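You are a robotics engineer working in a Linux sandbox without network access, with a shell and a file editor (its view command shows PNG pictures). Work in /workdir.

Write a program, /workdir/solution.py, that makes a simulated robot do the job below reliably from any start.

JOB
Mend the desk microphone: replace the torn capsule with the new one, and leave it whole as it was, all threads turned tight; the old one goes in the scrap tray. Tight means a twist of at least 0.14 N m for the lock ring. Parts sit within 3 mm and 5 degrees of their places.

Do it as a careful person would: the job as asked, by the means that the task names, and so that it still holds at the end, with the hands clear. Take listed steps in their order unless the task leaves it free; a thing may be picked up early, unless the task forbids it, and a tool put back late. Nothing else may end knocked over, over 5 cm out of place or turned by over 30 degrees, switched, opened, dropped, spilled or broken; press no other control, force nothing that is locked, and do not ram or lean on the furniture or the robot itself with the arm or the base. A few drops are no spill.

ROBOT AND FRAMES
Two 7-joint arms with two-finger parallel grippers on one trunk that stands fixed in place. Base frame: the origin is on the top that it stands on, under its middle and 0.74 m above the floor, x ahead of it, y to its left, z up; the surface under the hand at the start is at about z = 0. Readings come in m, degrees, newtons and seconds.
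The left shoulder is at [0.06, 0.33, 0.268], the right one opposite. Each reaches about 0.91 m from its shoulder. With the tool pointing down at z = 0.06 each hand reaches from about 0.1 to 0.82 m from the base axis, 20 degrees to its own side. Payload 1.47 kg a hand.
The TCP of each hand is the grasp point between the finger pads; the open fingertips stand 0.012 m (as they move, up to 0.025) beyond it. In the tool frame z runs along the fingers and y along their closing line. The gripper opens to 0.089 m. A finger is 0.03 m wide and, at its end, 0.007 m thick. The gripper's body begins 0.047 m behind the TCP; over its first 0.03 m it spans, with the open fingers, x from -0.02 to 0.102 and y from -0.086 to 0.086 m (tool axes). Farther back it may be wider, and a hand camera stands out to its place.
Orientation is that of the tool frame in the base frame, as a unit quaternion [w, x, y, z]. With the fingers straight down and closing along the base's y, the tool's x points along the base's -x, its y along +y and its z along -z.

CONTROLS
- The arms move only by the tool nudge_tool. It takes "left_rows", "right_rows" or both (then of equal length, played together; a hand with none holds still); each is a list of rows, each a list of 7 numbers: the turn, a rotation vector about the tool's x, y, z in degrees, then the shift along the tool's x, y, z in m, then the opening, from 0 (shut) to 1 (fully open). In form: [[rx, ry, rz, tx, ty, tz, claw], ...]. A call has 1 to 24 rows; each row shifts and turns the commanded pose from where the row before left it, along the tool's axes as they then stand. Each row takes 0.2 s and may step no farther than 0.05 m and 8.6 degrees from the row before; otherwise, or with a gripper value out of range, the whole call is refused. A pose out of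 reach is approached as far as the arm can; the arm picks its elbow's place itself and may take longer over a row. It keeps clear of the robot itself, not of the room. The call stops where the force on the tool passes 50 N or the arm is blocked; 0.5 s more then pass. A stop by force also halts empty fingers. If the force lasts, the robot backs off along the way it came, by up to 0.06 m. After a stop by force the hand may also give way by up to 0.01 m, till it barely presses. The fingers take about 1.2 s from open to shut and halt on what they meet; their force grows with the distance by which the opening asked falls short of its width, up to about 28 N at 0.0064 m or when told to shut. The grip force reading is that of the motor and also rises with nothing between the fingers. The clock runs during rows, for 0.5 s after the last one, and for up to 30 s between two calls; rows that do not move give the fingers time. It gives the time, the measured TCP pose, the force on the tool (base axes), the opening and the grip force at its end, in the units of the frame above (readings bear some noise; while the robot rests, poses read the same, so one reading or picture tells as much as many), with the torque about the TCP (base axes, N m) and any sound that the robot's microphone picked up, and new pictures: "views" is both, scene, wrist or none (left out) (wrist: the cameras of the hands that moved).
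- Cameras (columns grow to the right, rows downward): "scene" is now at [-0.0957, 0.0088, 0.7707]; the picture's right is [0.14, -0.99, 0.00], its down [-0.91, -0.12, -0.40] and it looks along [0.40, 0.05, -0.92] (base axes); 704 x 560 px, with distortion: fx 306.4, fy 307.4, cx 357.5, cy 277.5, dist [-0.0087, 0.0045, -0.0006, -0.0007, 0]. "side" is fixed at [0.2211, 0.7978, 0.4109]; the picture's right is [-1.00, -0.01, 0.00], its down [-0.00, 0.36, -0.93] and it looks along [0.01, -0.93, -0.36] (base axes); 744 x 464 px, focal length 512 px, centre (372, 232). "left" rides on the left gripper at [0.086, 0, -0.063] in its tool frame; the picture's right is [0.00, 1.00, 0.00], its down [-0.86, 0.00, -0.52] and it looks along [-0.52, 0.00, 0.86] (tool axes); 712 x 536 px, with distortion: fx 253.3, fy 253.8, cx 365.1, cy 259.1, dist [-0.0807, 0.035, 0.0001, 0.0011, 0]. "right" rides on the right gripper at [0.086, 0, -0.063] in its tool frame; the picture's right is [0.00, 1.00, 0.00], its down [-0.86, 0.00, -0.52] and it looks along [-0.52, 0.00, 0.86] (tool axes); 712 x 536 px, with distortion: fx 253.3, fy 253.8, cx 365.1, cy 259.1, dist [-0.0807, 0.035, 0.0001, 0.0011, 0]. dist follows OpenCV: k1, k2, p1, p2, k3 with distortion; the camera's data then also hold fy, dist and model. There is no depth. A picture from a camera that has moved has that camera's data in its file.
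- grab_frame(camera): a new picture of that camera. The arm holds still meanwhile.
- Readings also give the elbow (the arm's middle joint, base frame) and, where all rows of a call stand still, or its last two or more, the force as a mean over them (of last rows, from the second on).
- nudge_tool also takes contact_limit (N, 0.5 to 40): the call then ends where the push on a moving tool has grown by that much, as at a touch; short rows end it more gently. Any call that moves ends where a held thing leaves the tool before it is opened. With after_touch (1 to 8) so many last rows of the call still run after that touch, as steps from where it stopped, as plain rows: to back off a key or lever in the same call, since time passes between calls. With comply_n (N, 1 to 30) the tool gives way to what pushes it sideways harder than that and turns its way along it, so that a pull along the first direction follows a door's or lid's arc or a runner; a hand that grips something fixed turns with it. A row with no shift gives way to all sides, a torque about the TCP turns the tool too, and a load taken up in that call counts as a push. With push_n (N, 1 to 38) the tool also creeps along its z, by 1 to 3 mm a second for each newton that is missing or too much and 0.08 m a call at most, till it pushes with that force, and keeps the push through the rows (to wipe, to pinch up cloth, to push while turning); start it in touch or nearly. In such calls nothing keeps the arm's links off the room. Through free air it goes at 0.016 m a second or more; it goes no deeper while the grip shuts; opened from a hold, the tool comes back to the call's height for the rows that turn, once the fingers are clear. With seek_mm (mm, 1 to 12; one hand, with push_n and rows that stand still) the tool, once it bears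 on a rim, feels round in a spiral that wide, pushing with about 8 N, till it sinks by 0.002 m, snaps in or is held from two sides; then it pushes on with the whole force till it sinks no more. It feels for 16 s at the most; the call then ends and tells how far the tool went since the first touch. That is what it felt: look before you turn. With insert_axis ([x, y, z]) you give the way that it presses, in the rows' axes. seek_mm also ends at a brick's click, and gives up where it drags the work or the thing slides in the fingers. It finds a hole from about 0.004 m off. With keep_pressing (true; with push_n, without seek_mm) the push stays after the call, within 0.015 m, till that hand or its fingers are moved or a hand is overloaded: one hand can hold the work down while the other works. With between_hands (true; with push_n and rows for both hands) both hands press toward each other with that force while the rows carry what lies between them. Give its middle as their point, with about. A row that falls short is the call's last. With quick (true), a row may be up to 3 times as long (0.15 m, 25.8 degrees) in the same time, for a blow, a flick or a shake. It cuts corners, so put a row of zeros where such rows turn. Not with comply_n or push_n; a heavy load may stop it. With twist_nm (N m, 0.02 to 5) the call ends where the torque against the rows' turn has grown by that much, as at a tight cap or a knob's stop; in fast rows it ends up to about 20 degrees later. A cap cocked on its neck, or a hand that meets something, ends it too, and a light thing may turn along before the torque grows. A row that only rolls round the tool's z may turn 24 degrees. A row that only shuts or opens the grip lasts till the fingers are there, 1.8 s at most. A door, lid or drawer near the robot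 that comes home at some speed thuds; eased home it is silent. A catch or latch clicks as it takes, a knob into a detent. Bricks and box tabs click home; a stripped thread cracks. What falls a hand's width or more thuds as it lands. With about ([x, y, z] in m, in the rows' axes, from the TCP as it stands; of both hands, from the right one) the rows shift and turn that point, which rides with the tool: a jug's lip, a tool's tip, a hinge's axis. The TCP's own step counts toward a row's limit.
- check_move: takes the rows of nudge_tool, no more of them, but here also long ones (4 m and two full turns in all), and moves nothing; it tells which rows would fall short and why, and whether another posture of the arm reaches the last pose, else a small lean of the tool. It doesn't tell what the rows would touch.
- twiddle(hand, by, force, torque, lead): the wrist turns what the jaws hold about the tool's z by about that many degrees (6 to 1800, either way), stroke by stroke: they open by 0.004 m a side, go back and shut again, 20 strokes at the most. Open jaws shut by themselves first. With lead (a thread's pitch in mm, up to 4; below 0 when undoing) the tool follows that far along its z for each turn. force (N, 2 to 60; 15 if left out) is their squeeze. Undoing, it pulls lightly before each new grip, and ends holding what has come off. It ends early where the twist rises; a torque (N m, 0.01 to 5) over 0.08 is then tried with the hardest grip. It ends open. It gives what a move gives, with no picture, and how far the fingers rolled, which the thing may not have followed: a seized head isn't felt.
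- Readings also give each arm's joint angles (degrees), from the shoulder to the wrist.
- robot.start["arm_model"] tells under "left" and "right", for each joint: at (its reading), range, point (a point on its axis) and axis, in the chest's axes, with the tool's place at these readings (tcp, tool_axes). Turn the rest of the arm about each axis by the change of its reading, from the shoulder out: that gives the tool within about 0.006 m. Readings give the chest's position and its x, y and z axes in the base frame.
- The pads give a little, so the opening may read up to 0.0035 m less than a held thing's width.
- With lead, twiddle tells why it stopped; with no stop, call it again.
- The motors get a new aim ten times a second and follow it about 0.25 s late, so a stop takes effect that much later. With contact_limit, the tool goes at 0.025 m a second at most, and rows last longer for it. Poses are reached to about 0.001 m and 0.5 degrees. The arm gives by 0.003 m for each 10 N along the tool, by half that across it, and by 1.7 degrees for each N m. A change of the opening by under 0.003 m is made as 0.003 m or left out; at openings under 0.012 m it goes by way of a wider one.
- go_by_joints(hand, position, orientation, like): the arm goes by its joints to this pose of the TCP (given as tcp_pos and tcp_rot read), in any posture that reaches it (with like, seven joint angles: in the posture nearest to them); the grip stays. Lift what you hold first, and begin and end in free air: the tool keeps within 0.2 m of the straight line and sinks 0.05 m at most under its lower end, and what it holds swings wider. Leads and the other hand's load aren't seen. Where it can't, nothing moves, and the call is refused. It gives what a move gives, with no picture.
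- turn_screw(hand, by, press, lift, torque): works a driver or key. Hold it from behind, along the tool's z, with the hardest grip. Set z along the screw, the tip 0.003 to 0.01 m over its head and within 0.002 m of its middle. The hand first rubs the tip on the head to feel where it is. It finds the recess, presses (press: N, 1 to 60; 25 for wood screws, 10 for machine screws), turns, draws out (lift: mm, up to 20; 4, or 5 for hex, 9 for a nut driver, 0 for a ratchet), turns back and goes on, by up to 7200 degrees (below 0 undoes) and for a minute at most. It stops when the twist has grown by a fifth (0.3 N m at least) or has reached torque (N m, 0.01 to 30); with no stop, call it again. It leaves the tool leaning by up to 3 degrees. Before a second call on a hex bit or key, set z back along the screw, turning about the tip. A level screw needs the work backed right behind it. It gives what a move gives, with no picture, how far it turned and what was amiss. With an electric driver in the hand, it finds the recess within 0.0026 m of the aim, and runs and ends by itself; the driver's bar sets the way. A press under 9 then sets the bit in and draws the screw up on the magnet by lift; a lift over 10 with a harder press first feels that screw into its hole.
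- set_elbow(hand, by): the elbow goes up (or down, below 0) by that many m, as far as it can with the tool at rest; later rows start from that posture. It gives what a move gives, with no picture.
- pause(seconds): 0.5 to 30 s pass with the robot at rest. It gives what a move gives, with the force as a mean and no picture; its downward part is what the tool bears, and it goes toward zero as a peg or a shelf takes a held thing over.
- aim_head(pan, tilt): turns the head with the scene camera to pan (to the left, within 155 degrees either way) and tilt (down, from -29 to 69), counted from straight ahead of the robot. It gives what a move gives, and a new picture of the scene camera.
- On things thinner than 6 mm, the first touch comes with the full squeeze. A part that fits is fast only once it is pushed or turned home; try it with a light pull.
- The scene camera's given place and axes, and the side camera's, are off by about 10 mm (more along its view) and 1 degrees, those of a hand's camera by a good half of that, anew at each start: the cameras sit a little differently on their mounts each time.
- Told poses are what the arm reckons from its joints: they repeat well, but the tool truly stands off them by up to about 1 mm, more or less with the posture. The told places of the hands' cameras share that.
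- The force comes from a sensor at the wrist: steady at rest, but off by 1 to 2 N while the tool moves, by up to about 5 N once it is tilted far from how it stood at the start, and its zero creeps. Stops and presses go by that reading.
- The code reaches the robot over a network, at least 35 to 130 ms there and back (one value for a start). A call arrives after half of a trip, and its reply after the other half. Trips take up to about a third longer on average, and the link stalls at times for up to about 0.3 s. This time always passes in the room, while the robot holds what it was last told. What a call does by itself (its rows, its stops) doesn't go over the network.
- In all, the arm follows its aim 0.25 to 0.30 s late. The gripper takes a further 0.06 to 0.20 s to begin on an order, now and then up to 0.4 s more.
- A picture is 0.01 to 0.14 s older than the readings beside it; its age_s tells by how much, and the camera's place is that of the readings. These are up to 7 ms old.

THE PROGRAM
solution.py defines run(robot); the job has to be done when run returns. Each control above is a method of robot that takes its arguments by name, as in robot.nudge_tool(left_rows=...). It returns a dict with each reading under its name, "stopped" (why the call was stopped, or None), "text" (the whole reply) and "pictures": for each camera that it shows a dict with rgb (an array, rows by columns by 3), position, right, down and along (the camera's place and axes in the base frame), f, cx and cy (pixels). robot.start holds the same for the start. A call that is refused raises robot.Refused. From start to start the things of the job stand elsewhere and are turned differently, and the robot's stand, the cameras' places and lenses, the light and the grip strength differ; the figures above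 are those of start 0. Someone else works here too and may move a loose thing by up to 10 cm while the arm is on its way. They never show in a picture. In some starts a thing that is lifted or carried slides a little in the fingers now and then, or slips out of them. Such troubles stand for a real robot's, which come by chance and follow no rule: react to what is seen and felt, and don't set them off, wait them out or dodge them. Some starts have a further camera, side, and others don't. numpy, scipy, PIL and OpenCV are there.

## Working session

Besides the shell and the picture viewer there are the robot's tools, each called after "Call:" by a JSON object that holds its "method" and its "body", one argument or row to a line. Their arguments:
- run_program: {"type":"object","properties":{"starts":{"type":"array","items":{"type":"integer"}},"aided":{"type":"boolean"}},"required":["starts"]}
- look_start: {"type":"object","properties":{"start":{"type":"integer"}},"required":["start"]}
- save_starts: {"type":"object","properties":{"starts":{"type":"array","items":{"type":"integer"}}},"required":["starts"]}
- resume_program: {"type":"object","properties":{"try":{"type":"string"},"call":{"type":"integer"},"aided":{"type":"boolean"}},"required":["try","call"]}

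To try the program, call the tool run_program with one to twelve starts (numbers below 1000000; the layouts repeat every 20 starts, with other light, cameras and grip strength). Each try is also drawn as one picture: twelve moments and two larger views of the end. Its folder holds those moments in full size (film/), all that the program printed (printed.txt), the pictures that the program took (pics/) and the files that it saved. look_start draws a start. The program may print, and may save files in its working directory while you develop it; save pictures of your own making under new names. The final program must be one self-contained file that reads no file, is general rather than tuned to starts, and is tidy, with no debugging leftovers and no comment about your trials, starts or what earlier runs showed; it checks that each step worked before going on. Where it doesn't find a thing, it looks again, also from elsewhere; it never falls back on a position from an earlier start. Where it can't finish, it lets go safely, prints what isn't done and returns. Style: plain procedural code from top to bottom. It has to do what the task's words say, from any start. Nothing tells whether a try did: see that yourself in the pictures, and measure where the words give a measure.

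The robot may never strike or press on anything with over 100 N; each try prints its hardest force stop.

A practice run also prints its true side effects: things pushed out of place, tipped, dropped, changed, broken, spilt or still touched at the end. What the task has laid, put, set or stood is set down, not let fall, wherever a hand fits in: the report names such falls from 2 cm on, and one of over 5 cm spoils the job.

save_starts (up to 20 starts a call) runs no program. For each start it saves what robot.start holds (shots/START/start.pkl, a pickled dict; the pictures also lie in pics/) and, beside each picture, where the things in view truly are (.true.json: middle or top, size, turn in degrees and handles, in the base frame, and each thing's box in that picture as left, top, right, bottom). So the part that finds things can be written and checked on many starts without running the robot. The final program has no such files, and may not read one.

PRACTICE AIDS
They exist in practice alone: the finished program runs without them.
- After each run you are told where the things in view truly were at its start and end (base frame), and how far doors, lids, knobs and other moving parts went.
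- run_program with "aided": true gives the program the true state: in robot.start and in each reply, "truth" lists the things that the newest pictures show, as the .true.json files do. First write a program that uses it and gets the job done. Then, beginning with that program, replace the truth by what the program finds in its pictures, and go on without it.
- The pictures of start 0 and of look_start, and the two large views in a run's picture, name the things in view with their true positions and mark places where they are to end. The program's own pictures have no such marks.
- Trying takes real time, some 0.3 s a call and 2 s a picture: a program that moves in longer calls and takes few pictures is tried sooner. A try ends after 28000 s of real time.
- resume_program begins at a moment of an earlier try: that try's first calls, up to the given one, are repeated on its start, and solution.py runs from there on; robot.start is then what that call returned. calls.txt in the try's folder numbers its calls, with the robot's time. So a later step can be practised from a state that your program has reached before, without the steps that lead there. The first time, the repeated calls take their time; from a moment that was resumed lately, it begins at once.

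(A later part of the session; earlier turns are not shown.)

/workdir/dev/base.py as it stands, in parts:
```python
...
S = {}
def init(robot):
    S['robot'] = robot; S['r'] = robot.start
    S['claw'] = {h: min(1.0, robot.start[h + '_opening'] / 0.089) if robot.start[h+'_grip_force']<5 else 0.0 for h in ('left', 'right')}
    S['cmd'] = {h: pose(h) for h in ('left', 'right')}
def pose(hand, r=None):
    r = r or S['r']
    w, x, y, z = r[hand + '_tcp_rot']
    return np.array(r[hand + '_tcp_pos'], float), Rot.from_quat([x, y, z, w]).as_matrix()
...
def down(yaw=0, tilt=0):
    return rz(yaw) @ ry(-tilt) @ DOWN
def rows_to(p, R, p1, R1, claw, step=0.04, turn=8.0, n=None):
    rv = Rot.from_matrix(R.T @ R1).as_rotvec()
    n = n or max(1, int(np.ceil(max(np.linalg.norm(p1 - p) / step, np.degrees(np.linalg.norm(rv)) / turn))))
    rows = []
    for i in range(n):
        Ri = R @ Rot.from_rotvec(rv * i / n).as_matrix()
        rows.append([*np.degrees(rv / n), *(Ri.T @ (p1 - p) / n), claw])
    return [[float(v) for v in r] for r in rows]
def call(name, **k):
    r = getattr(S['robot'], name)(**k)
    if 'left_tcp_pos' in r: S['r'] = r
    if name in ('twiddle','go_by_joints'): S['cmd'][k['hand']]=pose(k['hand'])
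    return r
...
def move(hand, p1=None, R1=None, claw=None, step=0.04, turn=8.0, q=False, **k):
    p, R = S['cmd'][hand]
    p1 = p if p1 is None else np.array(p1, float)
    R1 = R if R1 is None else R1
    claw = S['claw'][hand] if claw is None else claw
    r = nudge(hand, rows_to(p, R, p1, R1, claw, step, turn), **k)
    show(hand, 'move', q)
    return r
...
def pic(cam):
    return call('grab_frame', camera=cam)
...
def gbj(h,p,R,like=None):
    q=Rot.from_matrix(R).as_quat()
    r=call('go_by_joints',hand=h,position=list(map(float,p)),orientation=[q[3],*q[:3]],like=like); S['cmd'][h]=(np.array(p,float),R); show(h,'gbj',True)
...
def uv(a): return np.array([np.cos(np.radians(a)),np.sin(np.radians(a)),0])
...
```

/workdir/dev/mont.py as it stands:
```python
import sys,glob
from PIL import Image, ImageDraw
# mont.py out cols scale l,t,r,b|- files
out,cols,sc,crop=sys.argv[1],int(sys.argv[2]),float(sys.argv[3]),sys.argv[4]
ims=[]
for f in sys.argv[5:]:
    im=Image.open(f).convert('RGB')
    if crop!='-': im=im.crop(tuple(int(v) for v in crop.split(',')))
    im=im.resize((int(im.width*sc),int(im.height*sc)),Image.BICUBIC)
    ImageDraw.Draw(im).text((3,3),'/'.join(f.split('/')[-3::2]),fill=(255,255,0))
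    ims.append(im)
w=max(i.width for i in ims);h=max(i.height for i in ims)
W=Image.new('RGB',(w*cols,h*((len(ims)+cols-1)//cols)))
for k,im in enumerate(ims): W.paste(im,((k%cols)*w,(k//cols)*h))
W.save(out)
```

View /workdir/my/m1.png

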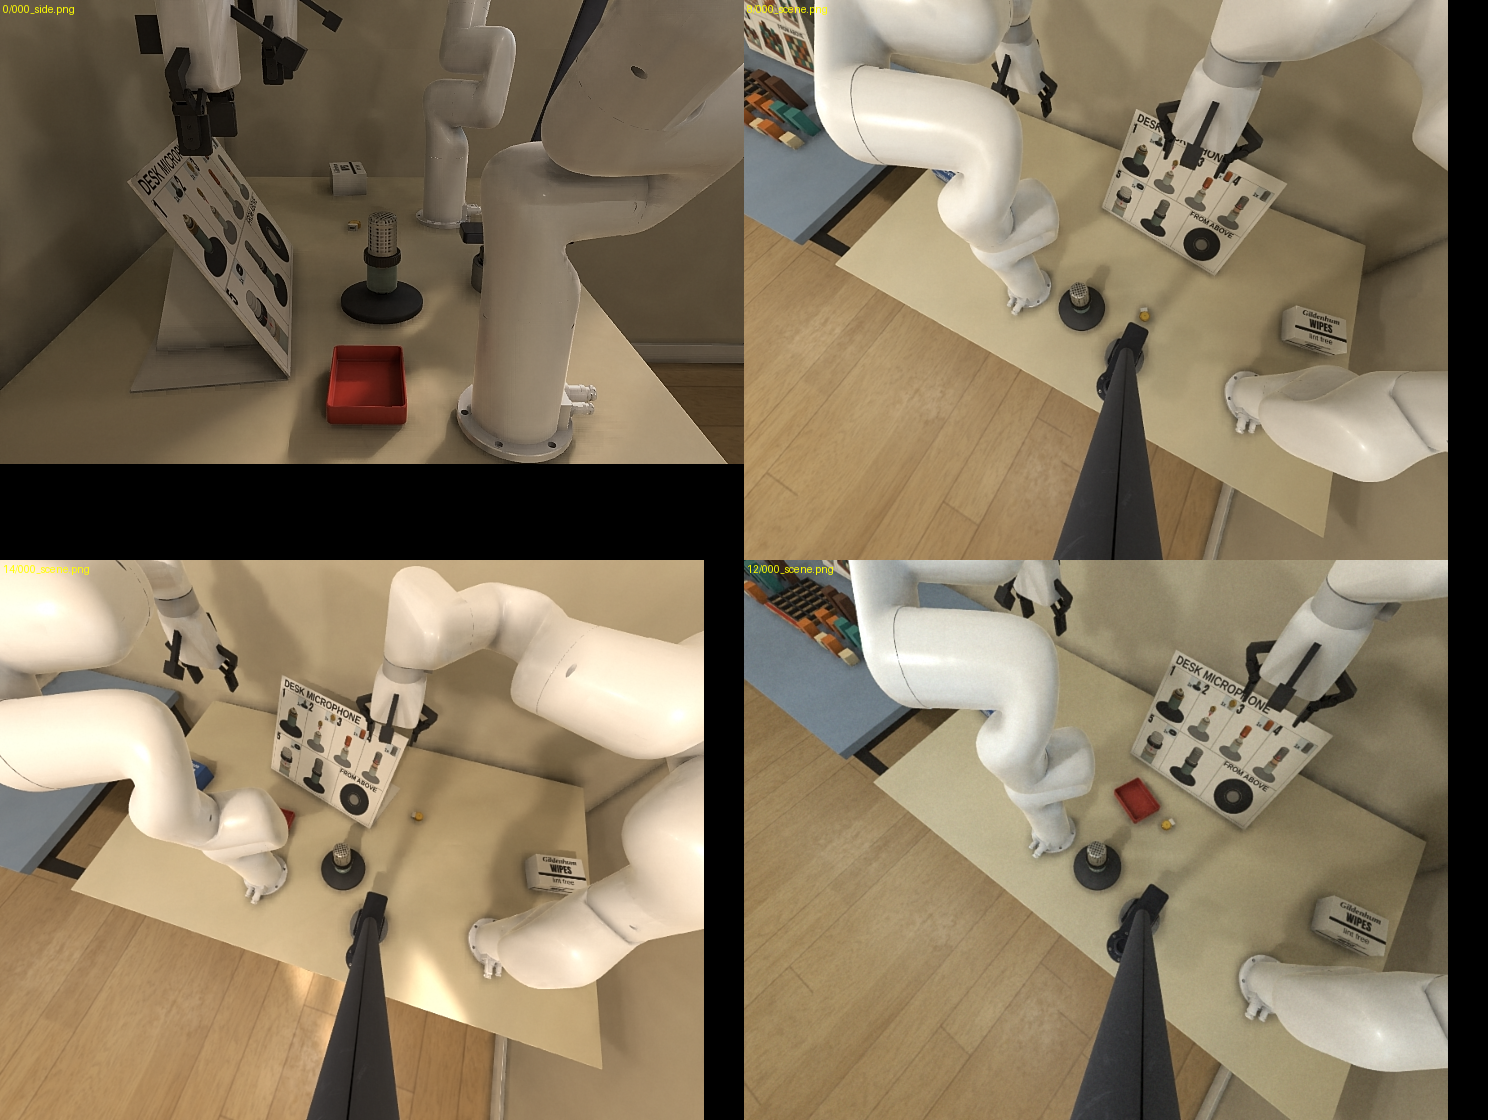

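```bash
cd /workdir; python3 - <<'E'
import pickle,json,numpy as np
s=pickle.load(open('shots/0/start.pkl','rb'))
print(s['arm_model']['right'])
print({k:v for k,v in s['arm_model'].items() if k not in('left','right')})
for i in range(20):
    s=pickle.load(open(f'shots/{i}/start.pkl','rb'))
    print(i,np.round(s['left_tcp_pos'],2),np.round(s['right_tcp_pos'],2),s['head pan, tilt'],np.round(s['left_joint angles']).astype(int),np.round(s['right_joint angles']).astype(int),len(s['pictures']), s['pictures']['scene']['rgb'].shape[:2], round(s['pictures']['scene']['f']), s['pictures']['left']['rgb'].shape[:2], round(s['pictures']['left']['f']))
E
```

```text
{'at': [53.31, -17.1, -14.66, 115.07, -4.3, 81.44, -140.08], 'range': [[-175.0, 175.0], [-116.0, 118.0], [-175.0, 175.0], [-3.0, 181.0], [-175.0, 175.0], [-95.0, 178.0], [-175.0, 175.0]], 'point': [[0.06, -0.33, 0.0], [0.06, -0.33, 0.0], [0.0085, -0.3991, 0.2801], [0.0482, -0.3681, 0.295], [0.3205, -0.1479, 0.321], [0.3205, -0.1479, 0.321], [0.3789, -0.099, 0.2241]], 'axis': [[0.0, 0.0, 1.0], [-0.8019, 0.5975, 0.0], [-0.1756, -0.2357, 0.9558], [-0.6312, 0.772, 0.0744], [0.7587, 0.6345, -0.1474], [-0.6415, 0.7671, 0.0002], [0.001, 0.0011, -1.0]], 'slides': [False, False, False, False, False, False, False], 'tcp': [0.3791, -0.0989, 0.0743], 'tool_axes': [[-1.0, 0.0003, -0.001], [0.0003, 1.0, 0.0011], [0.001, 0.0011, -1.0]]}
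{}
0 [0.4  0.24 0.31] [ 0.38 -0.1   0.34] [7.8, 66.5] [  76  -41  -44  127  -27   85 -138] [  53  -17  -15  115   -4   81 -140] 4 (560, 704) 306 (536, 712) 253
1 [0.36 0.16 0.32] [ 0.37 -0.13  0.38] [4.1, 65.0] [  63  -30  -26  126  -12   82 -138] [  58  -22  -20  112   -7   88 -140] 4 (560, 704) 289 (536, 712) 253
2 [0.37 0.13 0.36] [ 0.4  -0.24  0.29] [-4.2, 68.5] [  61  -23  -22  116   -9   85 -139] [  76  -40  -45  129  -28   82 -138] 4 (560, 704) 295 (536, 712) 253
3 [0.38 0.11 0.36] [ 0.33 -0.21  0.38] [5.5, 69.2] [  50  -18  -12  112   -4   85 -141] [  63  -38  -25  121  -15   94 -138] 4 (560, 704) 323 (536, 712) 253
4 [0.39 0.05 0.29] [ 0.33 -0.32  0.36] [4.0, 61.8] [  33   -9    7  117    1   72 -141] [  64  -54  -34  126  -27  101 -143] 4 (560, 704) 294 (536, 712) 253
5 [0.33 0.32 0.38] [ 0.46 -0.02  0.3 ] [-1.7, 63.7] [  66  -53  -33  122  -27  104 -143] [  25    6   13   99   -1   76 -142] 4 (560, 704) 313 (536, 712) 253
6 [0.37 0.12 0.33] [ 0.32 -0.23  0.37] [-4.2, 69.5] [  53  -22  -16  121   -6   80 -141] [  62  -44  -24  126  -16   95 -138] 4 (560, 704) 322 (536, 712) 253
7 [0.4  0.45 0.37] [0.46 0.03 0.35] [16.2, 66.7] [-60 -27  31 115  14  89 147] [  35   12    8   82   -2   86 -137] 4 (560, 704) 285 (536, 712) 253
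8 [0.42 0.48 0.29] [0.32 0.04 0.39] [27.2, 66.3] [-57 -20  30 124  10  73 148] [  51   -3    5   94    0   90 -125] 4 (560, 704) 276 (536, 712) 253
9 [0.38 0.09 0.37] [ 0.34 -0.2   0.39] [-5.6, 66.0] [  44  -14   -6  109   -2   85 -142] [  64  -36  -25  118  -14   95 -138] 4 (560, 704) 326 (536, 712) 253
10 [ 0.39 -0.01  0.37] [ 0.42 -0.43  0.39] [-1.0, 70.1] [  40    0    6   93    0   86 -134] [-71 -26  41 108  17  92 148] 4 (560, 704) 316 (536, 712) 253
11 [0.38 0.1  0.38] [ 0.44 -0.23  0.37] [11.3, 63.6] [  38  -15   -2  107    0   88 -144] [  93  -36  -55  108  -29   95 -138] 4 (560, 704) 355 (536, 712) 253
12 [0.37 0.55 0.34] [0.39 0.03 0.39] [37.2, 68.2] [-51 -20  13 117   4  82 140] [  40    3    7   88    0   89 -133] 4 (560, 704) 286 (536, 712) 253
13 [ 0.39 -0.01  0.38] [ 0.46 -0.41  0.29] [1.0, 68.7] [  39    1    7   91    0   88 -134] [-60 -18  43 119  13  75 158] 4 (560, 704) 300 (536, 712) 253
14 [0.41 0.52 0.33] [0.39 0.07 0.32] [16.2, 64.6] [-29 -16   0 116   0  80 151] [  47    7    4   94    0   79 -129] 4 (560, 704) 272 (536, 712) 253
15 [0.38 0.11 0.36] [ 0.37 -0.14  0.32] [3.5, 66.5] [  53  -19  -15  114   -5   84 -141] [  62  -26  -24  124  -10   80 -138] 4 (560, 704) 356 (536, 712) 253
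16 [0.32 0.03 0.39] [ 0.38 -0.36  0.31] [-6.0, 57.9] [  41  -14    7  104    2   90 -132] [-54 -40  35 130  22  85 152] 4 (560, 704) 284 (536, 712) 253
17 [0.35 0.17 0.39] [ 0.37 -0.14  0.39] [1.0, 62.4] [  61  -30  -22  116  -11   92 -140] [  63  -24  -23  112   -9   90 -139] 4 (560, 704) 268 (536, 712) 253
18 [0.39 0.31 0.31] [ 0.32 -0.04  0.39] [28.6, 55.0] [  66  -45  -43  130  -29   87 -146] [  43  -16    4  108    1   89 -133] 4 (560, 704) 305 (536, 712) 253
19 [0.37 0.12 0.39] [ 0.35 -0.18  0.35] [9.1, 65.5] [  51  -19  -13  108   -4   90 -142] [  63  -34  -25  124  -14   88 -138] 4 (560, 704) 277 (536, 712) 253
```

```bash
cd /workdir; grep -h "fall short" runs/*/printed.txt | head -5 | cut -c1-600; python3 - <<'E'
import pickle,numpy as np,cv2
# table corners / wall distance from the scene pictures
s=pickle.load(open('shots/0/start.pkl','rb'))
print({k:(v if k!='rgb' else v.shape) for k,v in s['pictures']['scene'].items()})
print({k:(v if k!='rgb' else v.shape) for k,v in s['pictures']['left'].items()})
def top(P,res=0.004):
    xs=np.arange(0.95,-0.35,-res); ys=np.arange(1.1,-1.1,-res)
    X,Y=np.meshgrid(xs,ys,indexing='ij'); pts=np.stack([X,Y,0*X],-1)
    R=np.array([P['right'],P['down'],P['along']]); c=(pts-P['position'])@R.T
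    u=c[...,0]/c[...,2]*P['f']+P['cx']; v=c[...,1]/c[...,2]*P['fy']+P['cy']
    im=cv2.remap(P['rgb'][...,::-1].copy(),u.astype('f4'),v.astype('f4'),cv2.INTER_LINEAR)
    for x in (0,0.6,0.8): cv2.line(im,(0,int((0.95-x)/res)),(9999,int((0.95-x)/res)),(0,255,255),1)
    for y in (-0.8,0,0.8): cv2.line(im,(int((1.1-y)/res),0),(int((1.1-y)/res),9999),(0,255,255),1)
    return im
ims=[top(pickle.load(open(f'shots/{i}/start.pkl','rb'))['pictures']['scene'],0.006) for i in range(20)]
cv2.imwrite('my/tops.png',np.vstack([np.hstack(ims[i:i+4]) for i in range(0,20,4)]))
E
```

```text
{'stopped': None, 'text': "right hand would fall short: row 2 (row 2: the arm would meet the robot's body; short by 0.0 m and 79.0 degrees; another posture of the arm reaches the last pose)", 'right hand would fall short': "row 2 (row 2: the arm would meet the robot's body; short by 0.0 m and 79.0 degrees; another posture of the arm reaches the last pose)"}
{'position': array([-0.0957,  0.0088,  0.7707]), 'right': array([ 0.1363, -0.9907,  0.    ]), 'down': array([-0.9083, -0.125 , -0.3993]), 'along': array([ 0.3956,  0.0544, -0.9168]), 'f': 306.4, 'cx': 357.5, 'cy': 277.5, 'fy': 307.4, 'dist': array([-0.0087,  0.0045, -0.0006, -0.0007,  0.    ]), 'model': 'radial', 'age_s': 0.041, 'rgb': (560, 704, 3)}
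{'position': array([0.3083, 0.2405, 0.3678]), 'right': array([-0.0018,  1.    , -0.0036]), 'down': array([0.8556, 0.0034, 0.5176]), 'along': array([ 0.5177, -0.0021, -0.8556]), 'f': 253.3, 'cx': 365.1, 'cy': 259.1, 'fy': 253.8, 'dist': array([-0.0807,  0.035 ,  0.0001,  0.0011,  0.    ]), 'model': 'radial', 'age_s': 0.035, 'rgb': (536, 712, 3)}
```

View /workdir/my/tops.png

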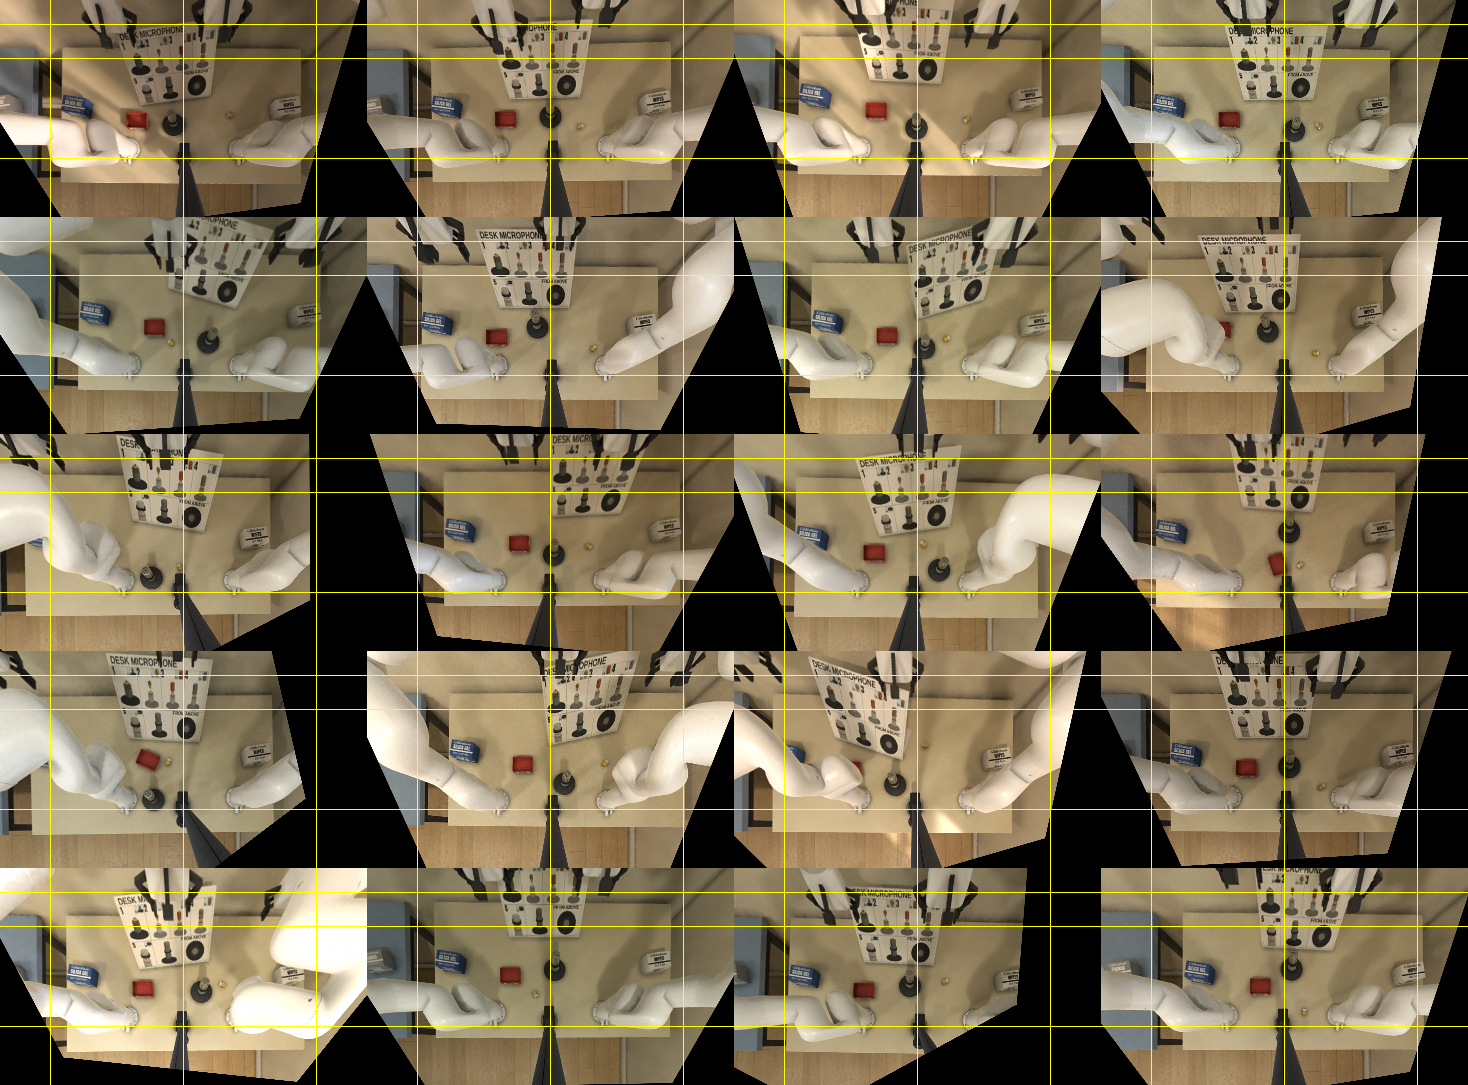

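```bash
cd /workdir
cat > dev/kin.py <<'E'
import numpy as np
from scipy.spatial.transform import Rotation as Rot
M={}
SIDE={'right':1,'left':-1}
def load(start):
    for h in SIDE:
        m={k:np.array(v,float) for k,v in start['arm_model'][h].items()}
        m['point']=m['point']+start['chest position']; m['tcp']=m['tcp']+start['chest position']
        M[h]=m
def chain(hand,q):
    m=M[hand]; R,t=np.eye(3),np.zeros(3)
    turns=Rot.from_rotvec(m['axis']*(q-m['at'])[:,None],degrees=True).as_matrix()
    pts,axes=[],[]
    for T,a,c in zip(turns,m['axis'],m['point']):
        pts.append(R@c+t); axes.append(R@a)
        t=t+R@(c-T@c); R=R@T
    return np.array(pts),np.array(axes),R@m['tcp']+t,R@m['tool_axes'].T
def ik(hand,p,R,q):
    lo,hi=M[hand]['range'].T
    for _ in range(25):
        pts,axes,p0,R0=chain(hand,q)
        e=np.r_[p-p0,0.2*Rot.from_matrix(R@R0.T).as_rotvec()]
        if np.linalg.norm(e)<5e-4: return q
        J=np.vstack([np.cross(axes,p0-pts).T,0.2*axes.T])*[1,1,0.05,1,1,1,1]
        dq=np.degrees(J.T@np.linalg.solve(J@J.T+1e-4*np.eye(6),e))*[1,1,0.05,1,1,1,1]
        q=np.clip(q+dq/max(1,np.abs(dq).max()/30),lo+2,hi-2)
    return None
def seed(hand,p,yaw):
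    b=M[hand]['point'][0]; hd=np.degrees(np.arctan2(p[1]-b[1],p[0]-b[0])); s=SIDE[hand]
    return np.array([s*hd,0,0,120,0,60,s*((hd-yaw)%360-180)])
E
cat > solution.py <<'E'
import sys,re,time; sys.path.insert(0,'/workdir/dev')
from base import *
import kin
def park(h,hd,rad=0.26,z=0.6):
    b=kin.M[h]['point'][0]; p=np.array([b[0],b[1],z])+rad*uv(hd)
    q=kin.ik(h,p,down(hd+180),kin.seed(h,p,hd+180)); print('plan',q)
    gbj(h,p,down(hd+180),list(map(float,q)))
def probe(h,p0,p1,yaw):
    p,R=pose(h); R1=down(yaw)
    rows=rows_to(p,R,np.array([*p0[:2],p[2]]),R1,0.8,n=3)+rows_to(np.array([*p0[:2],p[2]]),R1,np.array(p0),R1,0.8,n=1)+rows_to(np.array(p0),R1,np.array(p1),R1,0.8,n=1)
    r=call('check_move',**{h+'_rows':rows}); t=r['text']
    m=re.search(r'row 5: ([^;]*); short by ([\d.]+) m',t)
    d=np.array(p1)-p0
    print('probe',p0,'->',p1,'yaw',yaw,(np.round(p1-d/np.linalg.norm(d)*float(m[2]),3),m[1]) if m and 'row 4' not in t and 'row 3' not in t else t[:230])
def run(robot):
    init(robot); kin.load(robot.start)
    for h in kin.SIDE:
        q=np.array(robot.start[h+'_joint angles']); print(kin.chain(h,q)[2:],pose(h))
        move(h,[*pose(h)[0][:2],0.4])
    park('left',20); park('right',-20)
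    call('aim_head',pan=0,tilt=66); pic('side')
    park('left',0); pic('scene')
    park('left',-25); park('right',25); pic('scene'); pic('side')
    park('left',0)
    h='right'
    p=np.array([0.25,0.0,0.3]); q=kin.ik(h,p,down(240),kin.seed(h,p,240)); gbj(h,p,down(240),list(map(float,q)))
    print(kin.chain(h,np.array(S['r'][h+'_joint angles']))[2])
    for z in (0.03,0.107,0.21):
        for yaw in (180,270,360):
            probe(h,[0.25,0,z],[0.0,0,z],yaw)
        for yaw in (180,270):
            probe(h,[0.25,0.18,z],[-0.05,0.18,z],yaw)
            probe(h,[0.25,0.1,z],[-0.05,0.1,z],yaw)
            probe(h,[0.3,0.33,z],[0.06,0.33,z],yaw)
    park('left',90)
    for z in (0.03,0.107,0.21):
        for yaw in (180,270,360):
            probe(h,[0.13,0.1,z],[0.06,0.33,z],yaw)
            probe(h,[0.4,0.23,z],[0.06,0.33,z],yaw)
        probe(h,[0.25,0.0,z],[0.06,-0.33,z],240)
        probe(h,[0.25,0.0,z],[0.06,-0.33,z],330)
    pic('side')
E
```

```text
(no output)
```

Call:
{"method": "run_program", "body": {
  "starts": [0],
  "aided": true
}}

```text
start 0: the program ran to its end; ended at 26 s after 67 calls; force stops 0; side effects: none; picture: runs/021_start0/film.png
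truly, at the start (base frame, m): microphone body middle [0.206, 0.066, 0.053], turned -37.0 degrees; mesh grille middle [0.206, 0.066, 0.119], turned -37.0 degrees; new capsule middle [0.264, -0.273, 0.007], turned -11.0 degrees; lock ring middle [0.206, 0.066, 0.085], turned -37.0 degrees; scrap tray top [0.225, 0.28, 0.003], turned -90.0 degrees; microphone leaflet middle [0.447, 0.067, 0.133], turned -82.0 degrees; scrap tray middle [0.225, 0.28, 0.013], turned -90.0 degrees
truly, at the end (base frame, m): microphone body middle [0.206, 0.066, 0.053], turned -37.0 degrees; mesh grille middle [0.206, 0.066, 0.119], turned -37.0 degrees; new capsule middle [0.264, -0.273, 0.007], turned -11.0 degrees; lock ring middle [0.206, 0.066, 0.085], turned -37.0 degrees; scrap tray top [0.225, 0.28, 0.003], turned -90.0 degrees; microphone leaflet middle [0.447, 0.067, 0.133], turned -82.0 degrees; scrap tray middle [0.225, 0.28, 0.013], turned -90.0 degrees
her arm')
probe [0.13, 0.1, 0.03] -> [0.06, 0.33, 0.03] yaw 360 (array([0.105, 0.184, 0.03 ]), "the arm would meet the robot's body")
probe [0.4, 0.23, 0.03] -> [0.06, 0.33, 0.03] yaw 360 (array([0.23, 0.28, 0.03]), 'the arm would meet the other arm')
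probe [0.25, 0.0, 0.03] -> [0.06, -0.33, 0.03] yaw 240 (array([ 0.154, -0.166,  0.03 ]), "the arm would meet the robot's body")
probe [0.25, 0.0, 0.03] -> [0.06, -0.33, 0.03] yaw 330 (array([ 0.149, -0.175,  0.03 ]), 'joint 4 at its end (1 is at the shoulder)')
probe [0.13, 0.1, 0.107] -> [0.06, 0.33, 0.107] yaw 180 (array([0.103, 0.189, 0.107]), 'the arm would meet the other arm')
probe [0.4, 0.23, 0.107] -> [0.06, 0.33, 0.107] yaw 180 (array([0.234, 0.279, 0.107]), 'the arm would meet the other arm')
probe [0.13, 0.1, 0.107] -> [0.06, 0.33, 0.107] yaw 270 (array([0.11 , 0.164, 0.107]), 'the arm would meet the other arm')
probe [0.4, 0.23, 0.107] -> [0.06, 0.33, 0.107] yaw 270 (array([0.239, 0.277, 0.107]), 'the arm would meet the other arm')
probe [0.13, 0.1, 0.107] -> [0.06, 0.33, 0.107] yaw 360 (array([0.103, 0.187, 0.107]), 'the arm would meet the other arm')
probe [0.4, 0.23, 0.107] -> [0.06, 0.33, 0.107] yaw 360 (array([0.234, 0.279, 0.107]), 'the arm would meet the other arm')
probe [0.25, 0.0, 0.107] -> [0.06, -0.33, 0.107] yaw 240 (array([ 0.128, -0.212,  0.107]), 'joint 2, 4 at its end (1 is at the shoulder)')
probe [0.25, 0.0, 0.107] -> [0.06, -0.33, 0.107] yaw 330 (array([ 0.136, -0.197,  0.107]), "the arm would meet the robot's body")
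probe [0.13, 0.1, 0.21] -> [0.06, 0.33, 0.21] yaw 180 (array([0.108, 0.172, 0.21 ]), 'the arm would meet the other arm')
probe [0.4, 0.23, 0.21] -> [0.06, 0.33, 0.21] yaw 180 (array([0.253, 0.273, 0.21 ]), 'the arm would meet the other arm')
probe [0.13, 0.1, 0.21] -> [0.06, 0.33, 0.21] yaw 270 (array([0.111, 0.164, 0.21 ]), 'the arm would meet the other arm')
probe [0.4, 0.23, 0.21] -> [0.06, 0.33, 0.21] yaw 270 (array([0.263, 0.27 , 0.21 ]), 'the arm would meet the other arm')
probe [0.13, 0.1, 0.21] -> [0.06, 0.33, 0.21] yaw 360 (array([0.106, 0.179, 0.21 ]), 'the arm would meet the other arm')
probe [0.4, 0.23, 0.21] -> [0.06, 0.33, 0.21] yaw 360 (array([0.288, 0.263, 0.21 ]), 'the arm would meet the other arm')
probe [0.25, 0.0, 0.21] -> [0.06, -0.33, 0.21] yaw 240 (array([ 0.121, -0.223,  0.21 ]), "the arm would meet the robot's body")
probe [0.25, 0.0, 0.21] -> [0.06, -0.33, 0.21] yaw 330 (array([ 0.14, -0.19,  0.21]), "the arm would meet the robot's body")
```

```bash
cd /workdir; cut -c1-270 runs/021_start0/printed.txt; ls runs/021_start0/pics/*.png
```

```text
(array([ 0.3794, -0.0991,  0.342 ]), array([[-1.    ,  0.0008,  0.001 ],
       [ 0.0008,  1.    ,  0.0013],
       [-0.001 ,  0.0013, -1.    ]])) (array([ 0.3791, -0.099 ,  0.3423]), array([[-1.   , -0.   ,  0.002],
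       [ 0.   ,  1.   ,  0.002],
       [-0.002,  0.002, -1.   ]]))
[1.0] move r p=[ 0.3789 -0.0988  0.399 ] e=[-0.2  0.2 -1. ] a=0.2 F=[-0.2, 0.3, 0.0] T=[-0.05, -0.02, -0.01] op=0.0889 gf=0.0   
(array([0.3954, 0.2416, 0.306 ]), array([[-1.    , -0.0013,  0.0005],
       [-0.0013,  1.    , -0.0019],
       [-0.0005, -0.0019, -1.    ]])) (array([0.3952, 0.2417, 0.3058]), array([[-1.   , -0.002,  0.   ],
       [-0.002,  1.   , -0.002],
       [ 0.   , -0.002, -1.   ]]))
[2.2] move l p=[0.3946 0.2414 0.4007] e=[-0.6 -0.3  0.7] a=0.0 F=[0.0, -0.3, -0.3] T=[0.06, -0.01, 0.0] op=0.0889 gf=0.0   
plan [-19.9939 -14.9464  -0.      64.1891   0.0071 130.7507   0.0113]
[5.8] gbj l p=[0.3041 0.4187 0.6003] e=[-0.3 -0.2  0.3] a=0.2 F=[-0.1, -0.1, 0.1] T=[0.02, -0.02, 0.0] op=0.0889 gf=0.1 [-19.0, -15.1, -0.7, 64.3, -0.1, 130.6, 0.4]  
plan [-20.0263 -14.9598  -0.0001  64.2182   0.0004 130.7348  -0.0321]
[9.3] gbj r p=[ 0.3045 -0.4191  0.5999] e=[ 0.1 -0.2 -0.1] a=0.2 F=[0.2, 0.4, -0.2] T=[-0.07, 0.03, 0.0] op=0.0889 gf=0.0 [-17.4, -15.1, -1.7, 64.4, -0.5, 130.5, 0.6]  
plan [  0.0061 -14.9464  -0.      64.1891   0.0071 130.7507   0.0113]
[11.8] gbj l p=[0.3202 0.33   0.5999] e=[ 0.1  0.  -0.1] a=0.2 F=[-0.2, 0.0, 0.2] T=[0.0, -0.04, 0.0] op=0.0889 gf=0.0 [-0.1, -15.1, 0.2, 64.4, -0.1, 130.6, 0.0]  
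plan [ 25.0061 -14.9464  -0.      64.1891   0.0071 130.7507   0.0113]
[13.4] gbj l p=[0.2957 0.2199 0.5997] e=[-0.  -0.2 -0.3] a=0.4 F=[-0.2, 0.1, 0.1] T=[-0.01, -0.03, 0.0] op=0.0889 gf=0.1 [23.9, -15.0, 0.9, 64.3, -0.1, 130.7, -0.4]  
plan [ 24.9737 -14.9598  -0.0001  64.2182   0.0004 130.7348  -0.0321]
[15.2] gbj r p=[ 0.2952 -0.2198  0.5997] e=[-0.5  0.3 -0.3] a=0.2 F=[0.0, -0.4, -0.1] T=[0.06, -0.01, -0.01] op=0.0889 gf=0.0 [23.8, -15.2, 0.8, 64.6, 0.2, 130.5, -0.1]  
plan [  0.0061 -14.9464  -0.      64.1891   0.0071 130.7507   0.0113]
[16.6] gbj l p=[0.3197 0.3306 0.6002] e=[-0.4  0.6  0.2] a=0.1 F=[-0.3, -0.4, 0.4] T=[0.06, -0.05, 0.01] op=0.0889 gf=0.2 [0.6, -14.9, -0.4, 64.1, -0.2, 130.9, 0.1]  
[18.6] gbj r p=[0.2499 0.0006 0.2996] e=[-0.1  0.6 -0.4] a=0.3 F=[-0.2, -0.5, -0.1] T=[0.07, -0.03, 0.0] op=0.0889 gf=0.1 [58.4, -18.7, 1.6, 124.0, 0.4, 75.0, -0.2]  
[0.2496 0.0009 0.2994]
probe [0.25, 0, 0.03] -> [0.0, 0, 0.03] yaw 180 (array([0.071, 0.   , 0.03 ]), "the arm would meet the robot's body")
probe [0.25, 0, 0.03] -> [0.0, 0, 0.03] yaw 270 (array([0.118, 0.   , 0.03 ]), "the arm would meet the robot's body")
probe [0.25, 0, 0.03] -> [0.0, 0, 0.03] yaw 360 (array([0.124, 0.   , 0.03 ]), "the arm would meet the robot's body")
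probe [0.25, 0.18, 0.03] -> [-0.05, 0.18, 0.03] yaw 180 (array([0.121, 0.18 , 0.03 ]), 'the arm would meet the other arm')
probe [0.25, 0.1, 0.03] -> [-0.05, 0.1, 0.03] yaw 180 (array([0.042, 0.1  , 0.03 ]), "the arm would meet the robot's body")
probe [0.3, 0.33, 0.03] -> [0.06, 0.33, 0.03] yaw 180 right hand would fall short: row 3, 4, 5 (row 3: the arm is stretched; short by 0.04 m and 8.0 degrees; no clear posture reaches the last pose from here)
probe [0.25, 0.18, 0.03] -> [-0.05, 0.18, 0.03] yaw 270 (array([0.126, 0.18 , 0.03 ]), 'the arm would meet the other arm')
probe [0.25, 0.1, 0.03] -> [-0.05, 0.1, 0.03] yaw 270 (array([-0.03,  0.1 ,  0.03]), "the arm would meet the robot's body")
probe [0.3, 0.33, 0.03] -> [0.06, 0.33, 0.03] yaw 270 right hand would fall short: row 3, 4, 5 (row 3: the arm is stretched; short by 0.04 m and 3.0 degrees; no clear posture reaches the last pose from here)
probe [0.25, 0, 0.107] -> [0.0, 0, 0.107] yaw 180 (array([0.051, 0.   , 0.107]), "the arm would meet the robot's body")
probe [0.25, 0, 0.107] -> [0.0, 0, 0.107] yaw 270 (array([0.088, 0.   , 0.107]), "the arm would meet the robot's body")
probe [0.25, 0, 0.107] -> [0.0, 0, 0.107] yaw 360 (array([0.104, 0.   , 0.107]), "the arm would meet the robot's body")
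probe [0.25, 0.18, 0.107] -> [-0.05, 0.18, 0.107] yaw 180 (array([0.124, 0.18 , 0.107]), 'the arm would meet the other arm')
probe [0.25, 0.1, 0.107] -> [-0.05, 0.1, 0.107] yaw 180 (array([0.001, 0.1  , 0.107]), "the arm would meet the robot's body")
probe [0.3, 0.33, 0.107] -> [0.06, 0.33, 0.107] yaw 180 right hand would fall short: row 3, 4, 5 (row 3: the arm is stretched; short by 0.04 m and 8.0 degrees; no clear posture reaches the last pose from here)
probe [0.25, 0.18, 0.107] -> [-0.05, 0.18, 0.107] yaw 270 (array([0.128, 0.18 , 0.107]), 'the arm would meet the other arm')
probe [0.25, 0.1, 0.107] -> [-0.05, 0.1, 0.107] yaw 270 (array([-0.03 ,  0.1  ,  0.107]), "the arm would meet the robot's body")
probe [0.3, 0.33, 0.107] -> [0.06, 0.33, 0.107] yaw 270 right hand would fall short: row 3, 4, 5 (row 3: the arm is stretched; short by 0.04 m and 3.0 degrees; no clear posture reaches the last pose from here)
probe [0.25, 0, 0.21] -> [0.0, 0, 0.21] yaw 180 (array([0.025, 0.   , 0.21 ]), "the arm would meet the robot's body")
probe [0.25, 0, 0.21] -> [0.0, 0, 0.21] yaw 270 (array([0.06, 0.  , 0.21]), "the arm would meet the robot's body")
probe [0.25, 0, 0.21] -> [0.0, 0, 0.21] yaw 360 (array([0.077, 0.   , 0.21 ]), "the arm would meet the robot's body")
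probe [0.25, 0.18, 0.21] -> [-0.05, 0.18, 0.21] yaw 180 (array([0.134, 0.18 , 0.21 ]), 'the arm would meet the other arm')
probe [0.25, 0.1, 0.21] -> [-0.05, 0.1, 0.21] yaw 180 (array([-0.025,  0.1  ,  0.21 ]), "the arm would meet the robot's body")
probe [0.3, 0.33, 0.21] -> [0.06, 0.33, 0.21] yaw 180 right hand would fall short: row 3, 4, 5 (row 3: the arm is stretched; short by 0.04 m and 8.0 degrees; no clear posture reaches the last pose from here)
probe [0.25, 0.18, 0.21] -> [-0.05, 0.18, 0.21] yaw 270 (array([0.14, 0.18, 0.21]), 'the arm would meet the other arm')
probe [0.25, 0.1, 0.21] -> [-0.05, 0.1, 0.21] yaw 270 (array([0.105, 0.1  , 0.21 ]), 'the arm would meet the other arm')
probe [0.3, 0.33, 0.21] -> [0.06, 0.33, 0.21] yaw 270 right hand would fall short: row 3, 4, 5 (row 3: the arm is stretched; short by 0.04 m and 3.0 degrees; no clear posture reaches the last pose from here)
plan [-89.9939 -14.9464  -0.      64.1891   0.0071 130.7507   0.0113]
[23.6] gbj l p=[0.0596 0.5899 0.5996] e=[-0.5 -0.1 -0.4] a=0.3 F=[0.0, -0.3, 0.0] T=[0.05, 0.0, 0.0] op=0.0889 gf=0.1 [-86.8, -15.1, -2.3, 64.4, -0.4, 130.7, 0.7]  
probe [0.13, 0.1, 0.03] -> [0.06, 0.33, 0.03] yaw 180 (array([0.105, 0.184, 0.03 ]), "the arm would meet the robot's body")
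probe [0.4, 0.23, 0.03] -> [0.06, 0.33, 0.03] yaw 180 (array([0.23, 0.28, 0.03]), 'the arm would meet the other arm')
probe [0.13, 0.1, 0.03] -> [0.06, 0.33, 0.03] yaw 270 (array([0.109, 0.167, 0.03 ]), "the arm would meet the robot's body")
probe [0.4, 0.23, 0.03] -> [0.06, 0.33, 0.03] yaw 270 (array([0.23, 0.28, 0.03]), 'the arm would meet the other arm')
probe [0.13, 0.1, 0.03] -> [0.06, 0.33, 0.03] yaw 360 (array([0.105, 0.184, 0.03 ]), "the arm would meet the robot's body")
probe [0.4, 0.23, 0.03] -> [0.06, 0.33, 0.03] yaw 360 (array([0.23, 0.28, 0.03]), 'the arm would meet the other arm')
probe [0.25, 0.0, 0.03] -> [0.06, -0.33, 0.03] yaw 240 (array([ 0.154, -0.166,  0.03 ]), "the arm would meet the robot's body")
probe [0.25, 0.0, 0.03] -> [0.06, -0.33, 0.03] yaw 330 (array([ 0.149, -0.175,  0.03 ]), 'joint 4 at its end (1 is at the shoulder)')
probe [0.13, 0.1, 0.107] -> [0.06, 0.33, 0.107] yaw 180 (array([0.103, 0.189, 0.107]), 'the arm would meet the other arm')
probe [0.4, 0.23, 0.107] -> [0.06, 0.33, 0.107] yaw 180 (array([0.234, 0.279, 0.107]), 'the arm would meet the other arm')
probe [0.13, 0.1, 0.107] -> [0.06, 0.33, 0.107] yaw 270 (array([0.11 , 0.164, 0.107]), 'the arm would meet the other arm')
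probe [0.4, 0.23, 0.107] -> [0.06, 0.33, 0.107] yaw 270 (array([0.239, 0.277, 0.107]), 'the arm would meet the other arm')
probe [0.13, 0.1, 0.107] -> [0.06, 0.33, 0.107] yaw 360 (array([0.103, 0.187, 0.107]), 'the arm would meet the other arm')
probe [0.4, 0.23, 0.107] -> [0.06, 0.33, 0.107] yaw 360 (array([0.234, 0.279, 0.107]), 'the arm would meet the other arm')
probe [0.25, 0.0, 0.107] -> [0.06, -0.33, 0.107] yaw 240 (array([ 0.128, -0.212,  0.107]), 'joint 2, 4 at its end (1 is at the shoulder)')
probe [0.25, 0.0, 0.107] -> [0.06, -0.33, 0.107] yaw 330 (array([ 0.136, -0.197,  0.107]), "the arm would meet the robot's body")
probe [0.13, 0.1, 0.21] -> [0.06, 0.33, 0.21] yaw 180 (array([0.108, 0.172, 0.21 ]), 'the arm would meet the other arm')
probe [0.4, 0.23, 0.21] -> [0.06, 0.33, 0.21] yaw 180 (array([0.253, 0.273, 0.21 ]), 'the arm would meet the other arm')
probe [0.13, 0.1, 0.21] -> [0.06, 0.33, 0.21] yaw 270 (array([0.111, 0.164, 0.21 ]), 'the arm would meet the other arm')
probe [0.4, 0.23, 0.21] -> [0.06, 0.33, 0.21] yaw 270 (array([0.263, 0.27 , 0.21 ]), 'the arm would meet the other arm')
probe [0.13, 0.1, 0.21] -> [0.06, 0.33, 0.21] yaw 360 (array([0.106, 0.179, 0.21 ]), 'the arm would meet the other arm')
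probe [0.4, 0.23, 0.21] -> [0.06, 0.33, 0.21] yaw 360 (array([0.288, 0.263, 0.21 ]), 'the arm would meet the other arm')
probe [0.25, 0.0, 0.21] -> [0.06, -0.33, 0.21] yaw 240 (array([ 0.121, -0.223,  0.21 ]), "the arm would meet the robot's body")
probe [0.25, 0.0, 0.21] -> [0.06, -0.33, 0.21] yaw 330 (array([ 0.14, -0.19,  0.21]), "the arm would meet the robot's body")
runs/021_start0/pics/000_left.png
runs/021_start0/pics/000_right.png
runs/021_start0/pics/000_scene.png
runs/021_start0/pics/000_side.png
runs/021_start0/pics/006_scene.png
runs/021_start0/pics/007_side.png
runs/021_start0/pics/009_scene.png
runs/021_start0/pics/012_scene.png
runs/021_start0/pics/013_side.png
runs/021_start0/pics/070_side.png
```

```bash
cd /workdir; P=runs/021_start0/pics; python3 dev/mont.py my/m1.png 2 1.0 - $P/006_scene.png $P/009_scene.png $P/012_scene.png $P/070_side.png
```

```text
(no output)
```

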